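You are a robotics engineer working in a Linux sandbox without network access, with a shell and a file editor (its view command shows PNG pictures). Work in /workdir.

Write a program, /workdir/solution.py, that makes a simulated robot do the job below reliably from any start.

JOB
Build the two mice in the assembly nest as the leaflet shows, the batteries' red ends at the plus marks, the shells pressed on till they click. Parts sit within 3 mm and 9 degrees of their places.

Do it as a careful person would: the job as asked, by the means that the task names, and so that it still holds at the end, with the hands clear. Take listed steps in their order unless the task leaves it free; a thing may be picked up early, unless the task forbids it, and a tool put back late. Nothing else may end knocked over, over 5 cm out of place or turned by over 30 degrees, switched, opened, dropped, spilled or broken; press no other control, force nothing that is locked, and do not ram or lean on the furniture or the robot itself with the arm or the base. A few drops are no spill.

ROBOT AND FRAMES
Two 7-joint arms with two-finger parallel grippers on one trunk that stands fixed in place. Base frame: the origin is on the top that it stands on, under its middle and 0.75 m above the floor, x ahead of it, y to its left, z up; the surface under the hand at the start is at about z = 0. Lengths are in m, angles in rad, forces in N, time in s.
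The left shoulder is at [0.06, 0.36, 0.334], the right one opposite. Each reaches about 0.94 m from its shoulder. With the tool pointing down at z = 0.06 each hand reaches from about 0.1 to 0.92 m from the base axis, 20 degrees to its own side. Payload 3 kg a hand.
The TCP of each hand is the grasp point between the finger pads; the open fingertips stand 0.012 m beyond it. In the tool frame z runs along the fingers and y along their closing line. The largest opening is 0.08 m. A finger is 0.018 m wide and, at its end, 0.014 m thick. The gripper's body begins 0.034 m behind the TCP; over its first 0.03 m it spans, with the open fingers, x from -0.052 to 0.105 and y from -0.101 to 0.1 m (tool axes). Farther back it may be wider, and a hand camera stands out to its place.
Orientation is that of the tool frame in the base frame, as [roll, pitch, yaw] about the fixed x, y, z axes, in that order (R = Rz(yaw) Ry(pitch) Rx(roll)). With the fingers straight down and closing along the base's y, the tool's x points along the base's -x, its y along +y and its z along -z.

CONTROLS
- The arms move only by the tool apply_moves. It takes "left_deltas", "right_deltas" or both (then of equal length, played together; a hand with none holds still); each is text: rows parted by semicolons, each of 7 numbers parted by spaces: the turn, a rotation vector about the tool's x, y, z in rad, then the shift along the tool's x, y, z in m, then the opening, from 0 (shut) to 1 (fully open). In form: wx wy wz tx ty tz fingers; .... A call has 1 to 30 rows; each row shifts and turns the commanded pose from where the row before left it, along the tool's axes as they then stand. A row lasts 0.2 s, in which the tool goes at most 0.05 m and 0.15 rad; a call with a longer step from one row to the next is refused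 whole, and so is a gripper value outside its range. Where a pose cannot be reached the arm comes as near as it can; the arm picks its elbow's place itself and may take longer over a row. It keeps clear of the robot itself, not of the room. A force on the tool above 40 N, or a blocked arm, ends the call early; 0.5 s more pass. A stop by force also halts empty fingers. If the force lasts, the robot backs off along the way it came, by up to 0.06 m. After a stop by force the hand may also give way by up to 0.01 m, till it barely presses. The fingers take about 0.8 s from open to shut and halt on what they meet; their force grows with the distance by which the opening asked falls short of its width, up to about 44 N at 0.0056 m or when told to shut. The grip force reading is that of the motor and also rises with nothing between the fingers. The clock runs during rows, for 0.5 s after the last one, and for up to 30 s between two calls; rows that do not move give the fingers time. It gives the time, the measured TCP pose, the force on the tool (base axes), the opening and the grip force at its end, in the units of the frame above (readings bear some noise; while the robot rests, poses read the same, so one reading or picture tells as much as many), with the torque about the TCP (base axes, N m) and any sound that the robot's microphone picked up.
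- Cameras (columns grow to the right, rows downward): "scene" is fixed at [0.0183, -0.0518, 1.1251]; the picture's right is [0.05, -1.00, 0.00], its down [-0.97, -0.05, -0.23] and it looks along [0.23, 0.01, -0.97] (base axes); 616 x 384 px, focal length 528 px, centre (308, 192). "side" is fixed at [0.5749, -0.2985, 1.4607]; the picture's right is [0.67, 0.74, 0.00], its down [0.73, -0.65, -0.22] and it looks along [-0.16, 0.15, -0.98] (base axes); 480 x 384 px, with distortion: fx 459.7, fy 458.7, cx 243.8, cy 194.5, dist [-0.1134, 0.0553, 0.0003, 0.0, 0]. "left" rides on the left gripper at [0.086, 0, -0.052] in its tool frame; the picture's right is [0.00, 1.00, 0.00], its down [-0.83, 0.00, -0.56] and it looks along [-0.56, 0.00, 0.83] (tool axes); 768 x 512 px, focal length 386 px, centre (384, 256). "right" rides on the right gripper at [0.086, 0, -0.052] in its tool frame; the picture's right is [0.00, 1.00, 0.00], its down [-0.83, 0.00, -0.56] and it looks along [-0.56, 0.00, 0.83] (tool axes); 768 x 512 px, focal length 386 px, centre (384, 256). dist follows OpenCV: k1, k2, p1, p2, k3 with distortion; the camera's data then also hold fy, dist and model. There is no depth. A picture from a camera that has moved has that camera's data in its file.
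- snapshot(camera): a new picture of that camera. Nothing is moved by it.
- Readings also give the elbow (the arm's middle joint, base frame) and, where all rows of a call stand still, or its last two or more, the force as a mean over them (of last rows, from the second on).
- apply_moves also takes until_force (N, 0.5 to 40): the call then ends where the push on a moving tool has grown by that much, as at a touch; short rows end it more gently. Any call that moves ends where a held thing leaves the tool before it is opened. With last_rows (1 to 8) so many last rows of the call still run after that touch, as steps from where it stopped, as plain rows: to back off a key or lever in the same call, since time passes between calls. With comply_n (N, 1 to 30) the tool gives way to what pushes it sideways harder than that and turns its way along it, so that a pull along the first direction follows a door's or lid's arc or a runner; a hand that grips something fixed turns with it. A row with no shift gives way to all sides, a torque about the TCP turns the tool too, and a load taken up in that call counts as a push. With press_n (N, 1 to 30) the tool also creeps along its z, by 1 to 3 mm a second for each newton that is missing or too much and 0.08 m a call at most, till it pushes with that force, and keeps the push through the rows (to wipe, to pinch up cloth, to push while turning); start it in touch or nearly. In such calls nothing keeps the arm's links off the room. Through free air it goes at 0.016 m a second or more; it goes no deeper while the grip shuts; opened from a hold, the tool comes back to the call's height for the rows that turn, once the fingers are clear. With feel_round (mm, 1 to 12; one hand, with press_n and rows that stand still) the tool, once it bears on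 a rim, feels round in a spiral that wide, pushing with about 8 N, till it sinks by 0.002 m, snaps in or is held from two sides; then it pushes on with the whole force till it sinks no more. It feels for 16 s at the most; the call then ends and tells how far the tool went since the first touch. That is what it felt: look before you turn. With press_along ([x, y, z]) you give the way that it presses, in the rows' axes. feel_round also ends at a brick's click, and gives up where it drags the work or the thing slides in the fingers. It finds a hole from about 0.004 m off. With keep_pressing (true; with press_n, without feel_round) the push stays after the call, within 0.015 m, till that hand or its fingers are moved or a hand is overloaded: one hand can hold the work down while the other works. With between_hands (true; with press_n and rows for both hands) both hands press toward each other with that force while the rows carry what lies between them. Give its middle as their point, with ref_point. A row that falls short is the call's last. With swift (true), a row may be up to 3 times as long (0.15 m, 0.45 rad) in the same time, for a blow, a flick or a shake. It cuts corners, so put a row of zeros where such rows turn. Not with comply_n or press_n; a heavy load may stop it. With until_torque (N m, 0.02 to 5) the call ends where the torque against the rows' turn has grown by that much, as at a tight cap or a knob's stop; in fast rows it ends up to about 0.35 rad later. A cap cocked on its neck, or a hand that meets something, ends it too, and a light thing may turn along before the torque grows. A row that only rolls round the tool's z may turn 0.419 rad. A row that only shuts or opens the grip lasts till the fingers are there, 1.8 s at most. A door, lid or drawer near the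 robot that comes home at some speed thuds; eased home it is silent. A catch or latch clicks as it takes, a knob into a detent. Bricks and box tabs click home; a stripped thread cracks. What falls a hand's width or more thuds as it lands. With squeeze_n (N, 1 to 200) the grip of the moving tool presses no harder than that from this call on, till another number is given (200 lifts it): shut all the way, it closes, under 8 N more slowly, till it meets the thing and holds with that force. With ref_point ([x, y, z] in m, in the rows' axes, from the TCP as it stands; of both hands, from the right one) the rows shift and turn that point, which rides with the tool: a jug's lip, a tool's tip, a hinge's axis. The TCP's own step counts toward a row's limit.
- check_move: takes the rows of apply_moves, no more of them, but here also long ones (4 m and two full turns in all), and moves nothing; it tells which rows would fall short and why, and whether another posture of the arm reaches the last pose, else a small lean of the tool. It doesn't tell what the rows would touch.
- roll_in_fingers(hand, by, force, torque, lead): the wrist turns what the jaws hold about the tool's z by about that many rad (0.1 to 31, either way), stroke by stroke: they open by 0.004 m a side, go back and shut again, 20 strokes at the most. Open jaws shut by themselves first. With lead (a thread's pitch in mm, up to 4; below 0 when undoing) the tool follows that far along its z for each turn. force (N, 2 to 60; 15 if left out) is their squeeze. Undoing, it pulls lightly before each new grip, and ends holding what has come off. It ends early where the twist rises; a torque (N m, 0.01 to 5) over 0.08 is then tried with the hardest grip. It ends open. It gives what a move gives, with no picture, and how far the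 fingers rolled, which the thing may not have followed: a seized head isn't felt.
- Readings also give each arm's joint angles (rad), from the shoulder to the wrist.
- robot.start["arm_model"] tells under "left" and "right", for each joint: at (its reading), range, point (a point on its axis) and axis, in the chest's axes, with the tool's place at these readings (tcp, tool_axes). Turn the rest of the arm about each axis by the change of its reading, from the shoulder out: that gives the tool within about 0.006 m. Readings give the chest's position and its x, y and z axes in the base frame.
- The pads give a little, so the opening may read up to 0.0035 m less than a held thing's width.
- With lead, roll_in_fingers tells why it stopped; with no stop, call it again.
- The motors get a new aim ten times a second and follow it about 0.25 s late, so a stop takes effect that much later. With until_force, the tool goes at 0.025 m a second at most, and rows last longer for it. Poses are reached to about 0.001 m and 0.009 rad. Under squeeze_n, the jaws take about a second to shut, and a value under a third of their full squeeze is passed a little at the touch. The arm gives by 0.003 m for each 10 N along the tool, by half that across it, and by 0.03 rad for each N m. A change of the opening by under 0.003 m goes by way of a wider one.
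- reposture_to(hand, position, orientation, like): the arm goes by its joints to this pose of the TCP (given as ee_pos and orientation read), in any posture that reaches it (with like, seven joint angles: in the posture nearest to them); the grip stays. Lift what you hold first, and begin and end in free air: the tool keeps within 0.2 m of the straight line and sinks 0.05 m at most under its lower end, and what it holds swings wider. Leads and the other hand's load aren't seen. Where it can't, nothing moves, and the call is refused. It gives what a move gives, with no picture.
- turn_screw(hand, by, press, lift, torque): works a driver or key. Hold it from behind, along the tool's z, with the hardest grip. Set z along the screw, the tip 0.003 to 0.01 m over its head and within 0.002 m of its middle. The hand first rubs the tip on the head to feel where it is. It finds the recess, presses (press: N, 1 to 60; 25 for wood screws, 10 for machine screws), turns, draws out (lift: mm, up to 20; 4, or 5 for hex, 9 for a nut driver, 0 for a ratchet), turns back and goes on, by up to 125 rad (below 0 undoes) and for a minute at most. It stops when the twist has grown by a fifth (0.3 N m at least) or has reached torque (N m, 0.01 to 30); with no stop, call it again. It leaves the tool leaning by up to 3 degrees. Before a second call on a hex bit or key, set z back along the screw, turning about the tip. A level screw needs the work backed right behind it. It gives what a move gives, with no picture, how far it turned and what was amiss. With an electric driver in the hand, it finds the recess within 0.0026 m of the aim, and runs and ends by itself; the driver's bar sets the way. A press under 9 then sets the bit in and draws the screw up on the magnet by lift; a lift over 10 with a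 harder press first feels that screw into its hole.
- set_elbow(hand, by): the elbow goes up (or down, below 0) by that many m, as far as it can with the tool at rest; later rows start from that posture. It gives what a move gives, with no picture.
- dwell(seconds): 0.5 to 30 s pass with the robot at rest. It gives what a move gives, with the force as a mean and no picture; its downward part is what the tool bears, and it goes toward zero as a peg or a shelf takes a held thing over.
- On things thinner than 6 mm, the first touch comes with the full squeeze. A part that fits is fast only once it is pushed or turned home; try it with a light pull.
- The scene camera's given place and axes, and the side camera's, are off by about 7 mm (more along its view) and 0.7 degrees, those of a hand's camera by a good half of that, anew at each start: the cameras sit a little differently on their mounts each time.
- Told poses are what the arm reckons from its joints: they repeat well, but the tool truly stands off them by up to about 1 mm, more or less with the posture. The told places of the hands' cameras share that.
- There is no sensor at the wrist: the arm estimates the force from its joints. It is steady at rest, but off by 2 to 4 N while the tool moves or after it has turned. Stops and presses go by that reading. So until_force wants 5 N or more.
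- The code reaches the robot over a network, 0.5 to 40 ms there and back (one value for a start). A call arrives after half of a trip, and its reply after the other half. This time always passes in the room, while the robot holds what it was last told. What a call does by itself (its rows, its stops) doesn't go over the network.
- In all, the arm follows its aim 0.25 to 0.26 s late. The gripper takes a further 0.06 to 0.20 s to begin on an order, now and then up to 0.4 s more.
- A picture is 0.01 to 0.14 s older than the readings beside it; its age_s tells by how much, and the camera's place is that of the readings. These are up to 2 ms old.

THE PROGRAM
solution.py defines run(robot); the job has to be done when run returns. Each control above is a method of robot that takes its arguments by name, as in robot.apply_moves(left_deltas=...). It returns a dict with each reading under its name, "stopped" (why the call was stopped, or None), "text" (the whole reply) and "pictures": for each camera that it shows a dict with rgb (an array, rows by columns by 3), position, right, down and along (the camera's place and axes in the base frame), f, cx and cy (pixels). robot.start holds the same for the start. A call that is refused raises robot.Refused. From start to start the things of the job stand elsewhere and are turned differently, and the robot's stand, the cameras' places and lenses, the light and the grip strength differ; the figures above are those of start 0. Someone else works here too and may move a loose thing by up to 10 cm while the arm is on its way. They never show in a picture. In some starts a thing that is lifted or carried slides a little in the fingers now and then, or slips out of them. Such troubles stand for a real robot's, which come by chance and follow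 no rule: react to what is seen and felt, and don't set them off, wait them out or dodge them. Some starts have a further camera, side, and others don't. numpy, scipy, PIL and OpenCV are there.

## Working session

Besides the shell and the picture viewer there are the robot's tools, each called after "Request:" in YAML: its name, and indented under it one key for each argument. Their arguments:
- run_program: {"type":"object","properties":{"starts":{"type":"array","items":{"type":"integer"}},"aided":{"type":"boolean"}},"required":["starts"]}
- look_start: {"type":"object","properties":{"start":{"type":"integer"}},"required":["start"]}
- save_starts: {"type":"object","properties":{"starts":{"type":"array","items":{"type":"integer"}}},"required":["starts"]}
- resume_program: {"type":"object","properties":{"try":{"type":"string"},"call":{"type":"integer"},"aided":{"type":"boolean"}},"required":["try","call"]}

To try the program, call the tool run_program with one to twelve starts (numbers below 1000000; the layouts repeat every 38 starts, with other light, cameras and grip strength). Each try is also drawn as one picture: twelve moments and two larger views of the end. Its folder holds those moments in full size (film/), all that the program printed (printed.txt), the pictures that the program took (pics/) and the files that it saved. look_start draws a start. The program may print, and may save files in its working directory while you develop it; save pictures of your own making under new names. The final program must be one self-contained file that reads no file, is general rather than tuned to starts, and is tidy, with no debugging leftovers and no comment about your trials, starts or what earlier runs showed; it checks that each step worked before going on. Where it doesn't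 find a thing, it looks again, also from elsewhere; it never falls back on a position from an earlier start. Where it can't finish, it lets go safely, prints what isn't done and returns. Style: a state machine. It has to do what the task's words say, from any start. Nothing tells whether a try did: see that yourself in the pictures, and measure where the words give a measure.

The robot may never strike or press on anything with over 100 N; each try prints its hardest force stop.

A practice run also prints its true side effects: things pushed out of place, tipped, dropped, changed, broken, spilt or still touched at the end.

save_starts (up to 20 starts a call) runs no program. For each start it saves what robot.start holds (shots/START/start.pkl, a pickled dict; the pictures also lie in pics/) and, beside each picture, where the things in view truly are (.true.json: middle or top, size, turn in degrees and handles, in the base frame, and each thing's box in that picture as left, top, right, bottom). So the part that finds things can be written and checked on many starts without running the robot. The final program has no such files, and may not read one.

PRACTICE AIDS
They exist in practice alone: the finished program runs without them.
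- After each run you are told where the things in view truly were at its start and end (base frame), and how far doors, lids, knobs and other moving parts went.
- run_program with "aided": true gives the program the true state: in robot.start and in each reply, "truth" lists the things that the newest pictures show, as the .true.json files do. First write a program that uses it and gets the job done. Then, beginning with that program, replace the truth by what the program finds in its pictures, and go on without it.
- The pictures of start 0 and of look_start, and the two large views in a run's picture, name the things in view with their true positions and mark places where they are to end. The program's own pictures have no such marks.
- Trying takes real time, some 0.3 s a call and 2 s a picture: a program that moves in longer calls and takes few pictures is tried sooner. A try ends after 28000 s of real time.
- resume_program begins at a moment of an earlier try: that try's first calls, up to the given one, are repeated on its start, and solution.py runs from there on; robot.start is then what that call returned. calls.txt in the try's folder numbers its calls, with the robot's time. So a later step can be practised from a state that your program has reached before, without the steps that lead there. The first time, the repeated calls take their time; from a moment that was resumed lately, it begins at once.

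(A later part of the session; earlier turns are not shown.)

```bash
cd /workdir; ls dev dev/src; wc -l dev/src/*
```

```text
dev:
__pycache__
bench.py
both.sh
build.py
built.py
calls.py
common.py
dbg.py
ed.py
ex.py
he.py
he4.pkl
kin0.py
lab.py
m1.py
m2.py
m3.py
m4.py
m5.py
mods.py
off.py
ortho.py
rv.py
shapefit.py
src
src_bak1
src_bak2
src_bak3
state_a.pkl
state_b.pkl
state_c.pkl
state_d.pkl
state_e.pkl
state_f.pkl
stats.py
t_a.py
t_batt.py
t_cal.py
t_cal2.py
t_find.py
t_fing.py
t_leaf.py
t_plan.py
t_ref.py
t_ref2.py
t_ref3.py
t_ref4.py
t_refuse.py
t_rx.py
t_rx2.py
t_self.py
t_self2.py
t_shove.py
t_show.py
t_stuck.py
t_sv.py
t_why.py
tr.py
trace_run.py
x_lab.py
x_probe.py
x_probe2.py
x_probe3.py
x_probe4.py

dev/src:
a_geometry.py
b_models.py
c_vision.py
d_arm.py
e_space.py
f_rig.py
g_kinds.py
h_find.py
i_plan.py
j_job.py
   191 dev/src/a_geometry.py
   145 dev/src/b_models.py
   230 dev/src/c_vision.py
   129 dev/src/d_arm.py
    97 dev/src/e_space.py
   143 dev/src/f_rig.py
   168 dev/src/g_kinds.py
   246 dev/src/h_find.py
   273 dev/src/i_plan.py
   457 dev/src/j_job.py
  2079 total
```

```bash
cd /workdir/dev/src; cat a_* d_* e_* f_*
```

```text
import functools
import itertools
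from collections import Counter
from dataclasses import dataclass, replace
from enum import Enum, auto

import cv2
import numpy as np
from scipy import ndimage
from scipy.spatial import ConvexHull
from scipy.spatial.transform import Rotation

MM = 1e-3
DEG = np.pi / 180
UP = np.array([0.0, 0.0, 1.0])


# ---------------------------------------------------------------- poses (4 x 4 matrices)

def shift(x=0.0, y=0.0, z=0.0):
    pose = np.eye(4)
    pose[:3, 3] = x, y, z
    return pose


def turn(axis, degrees):
    pose = np.eye(4)
    pose[:3, :3] = Rotation.from_euler(axis, degrees, degrees=True).as_matrix()
    return pose


def pose_of(step):
    """The pose for a shift and a rotation vector (six numbers)."""
    pose = shift(*step[:3])
    pose[:3, :3] = Rotation.from_rotvec(step[3:]).as_matrix()
    return pose


def step_of(pose):
    return np.r_[pose[:3, 3], Rotation.from_matrix(pose[:3, :3]).as_rotvec()]


def inverse(pose):
    return np.linalg.inv(pose)


def apply(pose, points):
    """Points of any shape moved by one pose, or a list of points moved by each of many poses."""
    if pose.ndim == 2:
        return (points.reshape(-1, 3) @ pose[:3, :3].T + pose[:3, 3]).reshape(points.shape)
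    return points @ np.swapaxes(pose[..., :3, :3], -1, -2) + pose[..., None, :3, 3]


def about(point, motion):
    return shift(*point) @ motion @ shift(*-point)


def gap(a, b):
    """Distance and angle between two poses."""
    step = step_of(inverse(a) @ b)
    return np.linalg.norm(step[:3]), np.linalg.norm(step[3:])


def heading(pose):
    return np.arctan2(pose[1, 0], pose[0, 0]) / DEG


def lean(pose):
    return np.arccos(np.clip(pose[2, 2], -1, 1))


def dot(a, b):
    return (a * b).sum(-1)


def unit(vectors):
    return vectors / (np.linalg.norm(vectors, axis=-1, keepdims=True) + 1e-12)


# ---------------------------------------------------------------- meshes (drawn in mm)

PAINTS = {  # colours in proportion to the table's
    "table": (1.0, 1.0, 1.0), "white": (1.55, 1.56, 1.72), "blue": (0.58, 0.92, 1.62),
    "green": (0.32, 0.66, 0.45), "red": (1.6, 0.5, 0.44), "lens": (0.68, 0.3, 0.3),
    "black": (0.42, 0.44, 0.49), "hole": (0.3, 0.31, 0.35), "cream": (1.6, 1.6, 1.55),
    "gold": (1.2, 1.05, 0.72), "steel": (1.35, 1.35, 1.38), "plate": (1.2, 1.25, 1.34),
    "slate": (0.58, 0.62, 0.72), "tyre": (1.15, 1.17, 1.27), "cell": (0.41, 0.68, 1.44),
    "rubber": (0.7, 0.72, 0.78), "finger": (2.2, 2.3, 2.5), "paper": (1.6, 1.63, 1.7),
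}
PAINT_NAMES = list(PAINTS)
PAINT_COLOURS = np.array(list(PAINTS.values()))


def loft(rings, paint, capped=True):
    """A skin over rings of equal length, which run anticlockwise about the way the skin grows.

    A list of paints names one for each band; the caps take the outer two.
    """
    rings = np.array(rings, float)
    count, size = rings.shape[:2]
    paints = [paint] * (count - 1) if isinstance(paint, str) else paint
    faces, colours = [], []
    for band in range(count - 1):
        for i in range(size):
            a, b = band * size + i, band * size + (i + 1) % size
            faces += [(a, b, b + size), (a, b + size, a + size)]
            colours += [paints[band]] * 2
    if capped:
        last = (count - 1) * size
        for i in range(1, size - 1):
            faces += [(0, i + 1, i), (last, last + i, last + i + 1)]
            colours += [paints[0], paints[-1]]
    return [(rings.reshape(-1, 3), np.array(faces), colours)]


def level(outline, z):
    return np.c_[outline, np.full(len(outline), z)]


def oblong(x, y, length, width):
    return np.array([(-1, -1), (1, -1), (1, 1), (-1, 1)]) * (length / 2, width / 2) + (x, y)


def circle(x, y, radius, sides=16):
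    angles = np.arange(sides) * 2 * np.pi / sides
    return np.c_[x + radius * np.cos(angles), y + radius * np.sin(angles)]


def prism(outline, bottom, top, paint):
    return loft([level(outline, bottom), level(outline, top)], paint)


def box(x, y, length, width, bottom, top, paint):
    return prism(oblong(x, y, length, width), bottom, top, paint)


def lathe(x, y, profile, paint, sides=16):
    """A body of revolution about an upright axis, from (radius, height) pairs."""
    return loft([level(circle(x, y, radius, sides), z) for radius, z in profile], paint)


def moved(solids, pose):
    return [(apply(pose, points), faces, paints) for points, faces, paints in solids]


class Mesh:
    """Painted triangles (in m) and the edges between them."""

    def __init__(self, solids):
        self.drawing = solids
        starts = np.cumsum([0] + [len(points) for points, _, _ in solids])
        self.points = np.vstack([points for points, _, _ in solids]) * MM
        self.faces = np.vstack([faces + start for (_, faces, _), start in zip(solids, starts)])
        self.paint = np.array([PAINT_NAMES.index(name) for _, _, paints in solids for name in paints])
        a, b, c = self.points[self.faces.T]
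        self.normals = unit(np.cross(b - a, c - a) * 1e6)
        sides = np.sort(self.faces[:, [0, 1, 1, 2, 2, 0]].reshape(-1, 2), axis=1)
        self.edges, first, which = np.unique(sides, axis=0, return_index=True, return_inverse=True)
        second = first.copy()
        second[which.ravel()] = np.arange(len(sides))
        self.flanks = one, other = np.array([first, second]) // 3
        bend = (self.normals[one] * self.normals[other]).sum(1)
        self.crease = (one == other) | (self.paint[one] != self.paint[other]) | (bend < 0.8)
        self.low, self.high = self.points.min(0), self.points.max(0)
        self.centre = (self.low + self.high) / 2
        self.radius = np.linalg.norm(self.high - self.low) / 2
        self.solids = np.split(self.points, starts[1:-1])

    def hulls(self):
        """The planes that bound each solid."""
        return [np.unique(ConvexHull(points).equations.round(6), axis=0) for points in self.solids]

    def joined(self, other, pose):
        return Mesh(self.drawing + moved(other.drawing, shift(*pose[:3, 3] / MM) @ shift(*-pose[:3, 3]) @ pose))


@dataclass(eq=False)
class Thing:
    mesh: Mesh
    pose: np.ndarray
    kind: object = None
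    score: float = 0.0      # how well the pictures last showed it

    @property
    def centre(self):
        return apply(self.pose, self.mesh.centre)

    @property
    def points(self):
        return apply(self.pose, self.mesh.points)
# ---------------------------------------------------------------- arms

DOWN = np.diag([-1.0, 1.0, -1.0, 1.0])      # the tool pointing down, its camera toward -x
TIP = 12 * MM                               # how far the fingertips stand beyond the TCP
OPEN = 0.08
JOINT_WEIGHTS = np.array([1, 1, 1, 1, 0.7, 0.7, 0.4])
SWIVELS = np.array([0] + [side * angle for angle in (0.1, 0.25, 0.45, 0.7, 0.95, 1.2, 1.5, 1.8, 2.1, 2.4) for side in (-1, 1)])

HAND_BALLS = np.array(  # x, y, z, radius in the tool's frame
    [(0, y, z, 0.028) for y in (-0.078, -0.04, 0, 0.04, 0.078) for z in (-0.058, -0.088)]
    + [(x, y, z, radius) for x, z, radius in ((0.085, -0.066, 0.02), (-0.042, -0.0545, 0.012)) for y in (-0.01, 0.01)]
    + [(0.055, 0, -0.082, 0.016), (-0.03, 0, -0.072, 0.024)]
    + [(x, y, -0.125, 0.035) for x, y in ((0, -0.07), (0, 0.07), (0.045, -0.045), (0.045, 0.045))]
    + [(0, 0, z, 0.05) for z in (-0.135, -0.19, -0.245)])


def angle_about(axis, start, end):
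    """The turn about an axis that brings one vector toward another."""
    return np.arctan2(np.cross(start, end) @ axis, dot(start, end) - (start @ axis) * (end @ axis))


def two_turns(outer, inner, start, end, branch):
    """The turns about two square axes that bring one vector onto another (NaN if none do)."""
    along_outer, along_inner = (end @ outer)[..., None], (start @ inner)[..., None]
    rest = dot(start, start)[..., None] - along_outer ** 2 - along_inner ** 2
    rest = np.sqrt(np.where(rest > -1e-3, np.abs(rest), np.nan))
    between = along_outer * outer + along_inner * inner + branch * rest * np.cross(outer, inner)
    return angle_about(outer, between, end), angle_about(inner, start, between)


class Arm:
    """One arm's kinematics, its shape as balls, and what was last read of it."""

    def __init__(self, name, model, chest):
        self.name = name
        self.zero, self.limits = np.array(model["at"]), np.array(model["range"])
        self.anchors = apply(chest, np.array(model["point"]))
        self.axes = unit(np.array(model["axis"]) @ chest[:3, :3].T)
        self.cross = np.cross(np.eye(3), self.axes[:, None])
        tool = shift(*model["tcp"])
        tool[:3, :3] = Rotation.from_matrix(np.transpose(model["tool_axes"])).as_matrix()
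        self.tool_at_zero = chest @ tool
        self.shoulder = self.anchors[0]
        self._shape()
        self.pose = self.before = self.aim = self.joints = self.width = self.force = None
        self.opening = OPEN
        self.mount = self.tint = None       # the camera's pose on the hand, and its colour cast
        self.sighted = False                # whether the mount has been measured
        self.load = self.grip = None        # the thing held, and its pose in the tool's frame
        joints, strain = self.postures(shift(0.4, self.shoulder[1], 0.6) @ DOWN)
        self.rest = joints[strain.argmin()]  # where it waits while the other arm works

    def _shape(self):
        shoulder, _, upper, elbow, wrist = self.anchors[:5]
        fore = wrist - self.axes[4] * (self.axes[4] @ (wrist - elbow))
        balls = [(0, shoulder * (1, 1, share), radius) for share, radius in ((0.1, 0.08), (0.35, 0.065), (0.6, 0.07))]
        balls += [(1, shoulder + side * self.axes[1], 0.065) for side in (-0.062, 0, 0.062)]
        balls += [(1, shoulder + share * (upper - shoulder), 0.068) for share in (0.35, 0.6, 0.8)]
        balls += [(3, elbow + side * self.axes[3], 0.065) for side in (-0.05, 0.05)]
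        balls += [(3, fore + share * (wrist - fore), 0.064) for share in (0.1, 0.35)]
        balls += [(4, fore + share * (wrist - fore) + side * self.axes[5], radius) for share, side, radius in (
            (0.55, 0.045, 0.052), (0.78, 0.08, 0.045), (1, 0.07, 0.055), (1, 0, 0.056))]
        balls += [(6, apply(self.tool_at_zero, ball[:3]), ball[3]) for ball in HAND_BALLS]
        self.ball_links, self.ball_centres, self.radii = map(np.array, zip(*balls))

    def spin(self, joint, change):
        """The motion that a change of one joint's angle gives to the rest of the arm."""
        change, cross = change[..., None, None], self.cross[joint]
        motion = np.zeros(change.shape[:-2] + (4, 4)) + np.eye(4)
        motion[..., :3, :3] += np.sin(change) * cross + (1 - np.cos(change)) * (cross @ cross)
        motion[..., :3, 3] = self.anchors[joint] - motion[..., :3, :3] @ self.anchors[joint]
        return motion

    def links(self, joints):
        spins = (self.spin(joint, change) for joint, change in enumerate(np.moveaxis(joints - self.zero, -1, 0)))
        return np.stack(list(itertools.accumulate(spins, np.matmul)), axis=-3)

    def tool(self, joints):
        return self.links(joints)[..., 6, :, :] @ self.tool_at_zero

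    def at_height(self, joints, z):
        """Joint angles near the given ones that put the tool straight above or below them, at the height z."""
        for _ in range(3):
            links, place = self.links(joints), self.tool(joints)[:3, 3]
            axes, anchors = ((links[:, :3, :3] @ vectors[..., None])[..., 0] for vectors in (self.axes, self.anchors))
            slopes = np.c_[np.cross(axes, place - anchors - links[:, :3, 3]), axes]
            joints = joints + np.linalg.lstsq(slopes.T, np.r_[(z - place[2]) * UP, 0, 0, 0], rcond=0.02)[0]
        return np.clip(joints, self.limits[:, 0] + 0.06, self.limits[:, 1] - 0.06)

    def balls(self, joints):
        links = self.links(joints)[..., self.ball_links, :, :]
        return (links[..., :3, :3] @ self.ball_centres[..., None])[..., 0] + links[..., :3, 3]

    def spare(self, joints):
        """How far each joint is from its nearer limit."""
        return np.minimum(joints - self.limits[:, 0], self.limits[:, 1] - joints)

    def postures(self, poses):
        """Joint angles that reach each pose, one set for each swivel and fold of the wrist, and their strain.

        The strain is infinite where the angles don't exist or come too near a limit.
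        """
        shoulder, elbow, wrist = self.anchors[[0, 3, 4]]
        whole = (poses @ inverse(self.tool_at_zero))[..., None, :, :]
        toward = (shoulder - whole[..., :3, 3])[..., None, :] @ whole[..., :3, :3] - self.anchors[6]
        roll = np.tile(SWIVELS, 2) - angle_about(self.axes[6], wrist - self.anchors[6], toward[..., 0, :])
        whole = whole @ self.spin(6, -roll)
        seen = ((shoulder - whole[..., :3, 3])[..., None, :] @ whole[..., :3, :3])[..., 0, :] - wrist
        upper, lower = shoulder - elbow, wrist - elbow
        cosine = (upper @ upper + lower @ lower - dot(seen, seen)) / 2 / np.linalg.norm(upper) / np.linalg.norm(lower)
        folded = angle_about(self.axes[3], lower, upper)
        bend = folded - np.sign(folded) * np.arccos(np.where(np.abs(cosine) < 1, cosine, np.nan))
        unbent = self.spin(3, -bend)
        unbent = unbent[..., :3, :3] @ shoulder + unbent[..., :3, 3] - wrist
        twist, nod = two_turns(*self.axes[4:6], unit(seen), unit(unbent), np.repeat([1, -1], len(SWIVELS))[:, None])
        rest = (whole @ self.spin(5, -nod) @ self.spin(4, -twist) @ self.spin(3, -bend))[..., :3, :3]
        options, middle = [], self.limits.mean(1)
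        for branch in (1, -1):
            pan, tilt = two_turns(*self.axes[:2], self.axes[2], rest @ self.axes[2], branch)
            left_over = (self.spin(1, -tilt) @ self.spin(0, -pan))[..., :3, :3] @ rest
            swing = angle_about(self.axes[2], self.axes[3], left_over @ self.axes[3])
            joints = self.zero + np.stack([pan, tilt, swing, bend, twist, nod, roll], axis=-1)
            options.append((joints - middle + np.pi) % (2 * np.pi) - np.pi + middle)
        joints = np.array(options)
        spare = self.spare(joints)
        strain = (0.25 * np.abs(joints[..., 2]) + 0.6 * np.abs(joints[..., 4]) + 0.5 * np.abs(np.tile(SWIVELS, 2))
                  + 6 * np.maximum(0.2 - spare, 0).sum(-1) + 2 * np.maximum(1.0 - joints[..., 3], 0))
        strain = np.where(spare.min(-1) > 0.06, strain, np.inf)
        return np.where((strain[0] <= strain[1])[..., None], *joints), strain.min(0)
# ---------------------------------------------------------------- free space and ways through it

BENCH_DEPTH = 0.715     # the wall stands this far ahead
HEADROOM = 0.06         # all that lies on the bench, and the finished mice, stay below this
MARGIN = 0.025          # the room that a travelling arm keeps, where it can
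SHY_OF_OTHER, SHY_OF_SELF = 0.022, 0.011    # the robot stops an arm this far from the other one, and from itself

SLAB = Mesh(box(0, 0, 4000, 4000, -2000, 0, "table"))
TABLE = Thing(SLAB, shift())


def clearance(points, radii, things, margin=MARGIN):
    """The least distance of each set of balls from the things, if it is under the margin."""
    room = np.full(points.shape[:-1], np.inf)
    for thing in things:
        local = apply(inverse(thing.pose), points)
        near = np.maximum(thing.mesh.low - local, local - thing.mesh.high).max(-1) - radii < margin
        if near.any():
            spots = local[near]
            outside = np.min([(spots @ planes[:, :3].T + planes[:, 3]).max(-1) for planes in thing.mesh.hulls], axis=0)
            room[near] = np.minimum(room[near], outside)
    return np.minimum((room - radii).min(-1), margin)


def ball_gap(centres, radii, other_centres, other_radii):
    squares = (dot(centres, centres)[..., None] + dot(other_centres, other_centres)[..., None, :]
               - 2 * centres @ np.swapaxes(other_centres, -1, -2))
    return (np.sqrt(np.abs(squares)) - radii[:, None] - other_radii).min((-1, -2))


def corners(mesh):
    return np.array(list(itertools.product(*zip(mesh.low, mesh.high))))


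class Space:
    """The walls, the post and whatever else stands tall, and ways for an arm between them."""

    def __init__(self, arms):
        self.arms = arms
        self.side_wall = Thing(SLAB, shift(y=-0.6) @ turn("x", -90))
        self.berths = [Thing(berth_mesh(), shift(*arm.shoulder[:2])) for arm in arms]
        self.stands = [Thing(post_mesh(), shift())] + [Thing(plinth_mesh(), shift(*arm.shoulder[:2])) for arm in arms]
        self.fixed = [Thing(SLAB, shift(x=BENCH_DEPTH) @ turn("y", -90)), self.side_wall] + self.stands
        self.tall = [Thing(Mesh(box(600, 0, 300, 3000, 0, 270, "paper")), shift())]
        self.random = np.random.default_rng(1)

    def lay_out(self, nest, leaflet):
        """The bench ends to the right of this station, and another station begins to its left."""
        y = nest.pose[1, 3]
        self.side_wall.pose[1, 3] = y - 0.68
        self.tall = [leaflet, Thing(Mesh(box(800, 500, 1000, 1000, 0, 270, "paper")), shift(y=y + 0.6))]

    def other(self, arm):
        return self.arms[arm is self.arms[0]]

    def body_room(self, arm, joints, things, beside):
        """The room round an arm's links and hand, with the other arm at the joint angles beside."""
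        other = self.other(arm)
        balls, radii, links = arm.balls(joints).astype(np.float32), arm.radii.astype(np.float32), arm.ball_links
        outer, far, root = links > 1, links > 3, links <= 1
        return np.minimum.reduce([
            clearance(balls[..., outer, :], radii[outer], self.fixed + self.tall + things),
            clearance(balls[..., far, :], radii[far], self.berths),
            ball_gap(balls, radii, other.balls(beside).astype(np.float32), other.radii.astype(np.float32)) - SHY_OF_OTHER,
            ball_gap(balls[..., far, :], radii[far], balls[..., root, :], radii[root]) - SHY_OF_SELF])

    def travel_room(self, arm, joints, beside):
        """The room round an arm, its fingers and its load, which all keep above the things on the bench."""
        points = corners(fingers_mesh(round(arm.width / MM)))
        if arm.load:
            points = np.vstack([points, apply(arm.grip, corners(arm.load.mesh))])
        points = apply(arm.tool(joints), points)
        floor = [Thing(SLAB, shift(z=HEADROOM - 0.01))]
        return np.minimum(self.body_room(arm, joints, floor, beside), clearance(points, 0.01, self.fixed + self.tall + floor))

    def route(self, arm, goal):
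        """The corners of a clear way in joint space to the goal, or None. A load is carried level where it can be."""
        straight = np.linspace(arm.joints, goal, 4)
        blend = np.maximum(1 - np.abs(np.linspace(0, 3, 55)[:, None] - np.arange(4)), 0)
        ways, spread = straight[None].copy(), np.full((4, 7), 0.3) * np.array([0, 1, 1, 0])[:, None]
        heights = arm.tool(straight)[:, 2, 3]
        level_heights = np.linspace(heights[0], heights[-1], 4)
        if arm.load and np.abs(heights - level_heights).max() > 0.008:
            ways[0, 1:3] = [arm.at_height(straight[k], level_heights[k]) for k in (1, 2)]
        for attempt in range(16):
            path = blend @ ways
            room = self.travel_room(arm, path, self.other(arm).joints)
            gone = np.cumsum(np.linalg.norm(np.diff(path, axis=1, prepend=path[:, :1]) * JOINT_WEIGHTS, axis=-1), axis=1)
            wanted = np.minimum(room[:, :1] + 0.03 * gone, room[:, -1:] + 0.03 * (gone[:, -1:] - gone))
            short = np.maximum(np.minimum(wanted, 0.7 * MARGIN) - 0.003 - room, 0).sum(1)
            order = np.argsort(gone[:, -1] + 30 * short + (short > 0))
            if short[order[0]] == 0:
                return straight[-1:] if np.array_equal(ways[order[0]], straight) else ways[order[0], 1:]
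            trials = ways[order[:5]].mean(0) + spread * (0.4, 1, 2)[attempt % 3] * self.random.normal(size=(40, 4, 7))
            trials[:, 1:3] = np.clip(trials[:, 1:3], arm.limits[:, 0] + 0.1, arm.limits[:, 1] - 0.1)
            ways = np.concatenate([ways[order[:3]], trials if attempt else trials[:0], straight[None]])
        return None
# ---------------------------------------------------------------- the robot's controls

class Setback(Exception):
    """Something didn't go as planned."""


class Rig:
    """The robot, with its readings kept in the arms."""

    def __init__(self, robot):
        self.robot = robot
        start = robot.start
        chest = shift(*start["chest position"])
        chest[:3, :3] = np.transpose(start["chest axes"])
        self.arms = [Arm(name, start["arm_model"][name], chest) for name in ("left", "right")]
        self.space = Space(self.arms)
        self.sounds = []
        self.read(start)
        for arm in self.arms:
            arm.aim = arm.pose
            arm.mount = inverse(arm.pose) @ camera_pose(start["pictures"][arm.name])

    def read(self, reply):
        for arm in self.arms:
            arm.before, arm.pose = arm.pose, shift(*reply[arm.name + "_ee_pos"])
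            arm.pose[:3, :3] = Rotation.from_euler("xyz", reply[arm.name + "_orientation"]).as_matrix()
            arm.joints = np.array(reply[arm.name + "_joint angles"])
            arm.width, arm.force = reply[arm.name + "_width"], np.array(reply[arm.name + "_force"])
        self.stop = reply.get("stopped")
        self.sounds += [reply["heard"]] if reply.get("heard") else []
        return not self.stop

    def play(self, arm, way, **options):
        """Aim at these poses, one a row; true if nothing stopped the arm."""
        for first in range(0, len(way), 30):
            poses = [arm.aim] + way[first:first + 30]
            steps = [step_of(inverse(a) @ b) for a, b in zip(poses, poses[1:])]
            rows = [" ".join(f"{value:.7f}" for value in (*step[3:], *step[:3], arm.opening / OPEN)) for step in steps]
            if not self.read(self.robot.apply_moves(**{arm.name + "_deltas": "; ".join(rows)}, **options)):
                on_line = "on the row's line" in self.stop
                arm.aim = nearest_on(poses, arm.pose) if on_line else arm.pose
                return False
            arm.aim = arm.pose if "press_n" in options else poses[-1]
            distance, angle = gap(arm.aim, arm.pose)
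            if distance > 0.015 or angle > 5 * DEG:
                self.stop, arm.aim = "it fell short", arm.pose
                return False
        return True

    def slide(self, arm, *poses, pace=0.02, rest=2, **options):
        """Go straight through these poses, at a pace in m a row."""
        way = []
        for here, pose in zip((arm.aim, *poses), poses):
            whole = step_of(inverse(here) @ pose)
            count = int(max(np.linalg.norm(whole[:3]) / pace, np.linalg.norm(whole[3:]) / 0.12)) + 1
            way += [here @ pose_of(whole * (k + 1) / count) for k in range(count)]
        return self.play(arm, way + way[-1:] * rest, **options)

    def move(self, arm, pose, **options):
        """A straight move that nothing should stop."""
        if not self.slide(arm, pose, **options):
            raise Setback(f"the {arm.name} arm was stopped: {self.stop}")

    def jaws(self, arm, opening, squeeze=200):
        arm.opening = float(np.clip(opening, 0, OPEN))
        if abs(arm.width - arm.opening) > 0.001:
            self.play(arm, [arm.aim] * 3, squeeze_n=squeeze)

    def swing(self, arm, joints, pose=None):
        """Go by the joints to a posture, along a clear way and in hops too short to stray from it."""
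        way = self.space.route(arm, joints)
        if way is None:
            raise Setback(f"the {arm.name} arm has no clear way")
        hops = []
        for here, corner in zip([arm.joints, *way], way):
            count = int(np.abs((corner - here) * JOINT_WEIGHTS).max() / 0.7) + 1
            hops += list(np.linspace(here, corner, count + 1)[1:])
        for hop in hops:
            aim = pose if pose is not None and hop is hops[-1] else arm.tool(hop)
            angles = Rotation.from_matrix(aim[:3, :3]).as_euler("xyz")
            try:
                arrived = self.read(self.robot.reposture_to(hand=arm.name, position=aim[:3, 3].tolist(),
                                                            orientation=angles.tolist(), like=hop.tolist()))
                arm.aim = aim if arrived else arm.pose
            except self.robot.Refused:      # rows may go nearer to the other arm
                arrived = self.slide(arm, *arm.tool(np.linspace(arm.joints, hop, 8)[1:-1]), aim, pace=0.03)
            if not arrived:
                raise Setback(f"the {arm.name} arm was stopped: {self.stop}")
            if arm.load and arm.width < 0.002:
                raise Setback(f"the {arm.load.kind.name} has left the fingers")

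    def ways_to(self, arm, poses, costs):
        """The cost, joint angles and pose of the free postures that reach any of the poses, best first."""
        joints, strain = arm.postures(np.array(poses))
        which, kind = np.nonzero(np.isfinite(strain))
        joints = joints[which, kind]
        room = self.space.travel_room(arm, joints, self.space.other(arm).rest)
        cost = (strain + np.reshape(costs, (-1, 1)))[which, kind] + 40 * (MARGIN - room) + 0.15 * np.abs(joints - arm.joints) @ JOINT_WEIGHTS
        return [(cost[k], joints[k], poses[which[k]]) for k in np.argsort(cost) if room[k] > 0.003]

    def park(self, arm):
        if np.abs(arm.joints - arm.rest).max() > 0.2:
            self.swing(arm, arm.rest)

    def picture(self, arm):
        picture = self.robot.snapshot(camera=arm.name)["pictures"][arm.name]
        rgb = picture["rgb"].astype(np.float32)
        if arm.tint is None:
            arm.tint = unit(np.median(rgb[200:].reshape(-1, 3), axis=0)) * 3 ** 0.5
        rgb /= (arm.tint * np.median(rgb[200::4, ::4])).astype(np.float32)
        return rgb, (picture["f"], picture["cx"], picture["cy"])

    def look(self, arm):
        rgb, lens = self.picture(arm)
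        if not arm.sighted:
            self.sight(arm, rgb, lens)
        return View(rgb, lens, arm.pose @ arm.mount, [(fingers_mesh(round(arm.width / MM, 1)), arm.pose)])

    @staticmethod
    def sight(arm, rgb, lens):
        """Correct the camera's place on the hand from where it sees the open fingers."""
        views, mesh, slack = [View(rgb, lens, DOWN @ arm.mount, [])], fingers_mesh(round(arm.width / MM)), (4, 4, 4, 0.4, 0.4, 0.4)
        fits = []
        for offset in sorted(itertools.product((0, -0.006, 0.006), repeat=3), key=np.linalg.norm):
            seed = DOWN @ arm.mount @ shift(*offset) @ inverse(arm.mount)
            fits.append(fit(mesh, seed, views, [], slack, (24, 8, 3), home=DOWN))
            if sum(score > 0.5 for _, score in fits) == 2:
                break
        pose, score = fit(mesh, max(fits, key=lambda found: found[1])[0], views, [], slack, (3, 2, 2), home=DOWN)
        if score > 0.45:
            arm.mount, arm.sighted = inverse(pose) @ DOWN @ arm.mount, True


def camera_pose(picture):
    pose = shift(*picture["position"])
    pose[:3, :3] = Rotation.from_matrix(np.transpose([picture[key] for key in ("right", "down", "along")])).as_matrix()
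    return pose


def nearest_on(way, pose):
    """The pose along a way that lies nearest to a given one."""
    along = [a @ pose_of(share * step_of(inverse(a) @ b)) for a, b in zip(way, way[1:]) for share in np.linspace(0, 1, 21)]
    return min(along, key=lambda other: np.linalg.norm(other[:3, 3] - pose[:3, 3]))
```

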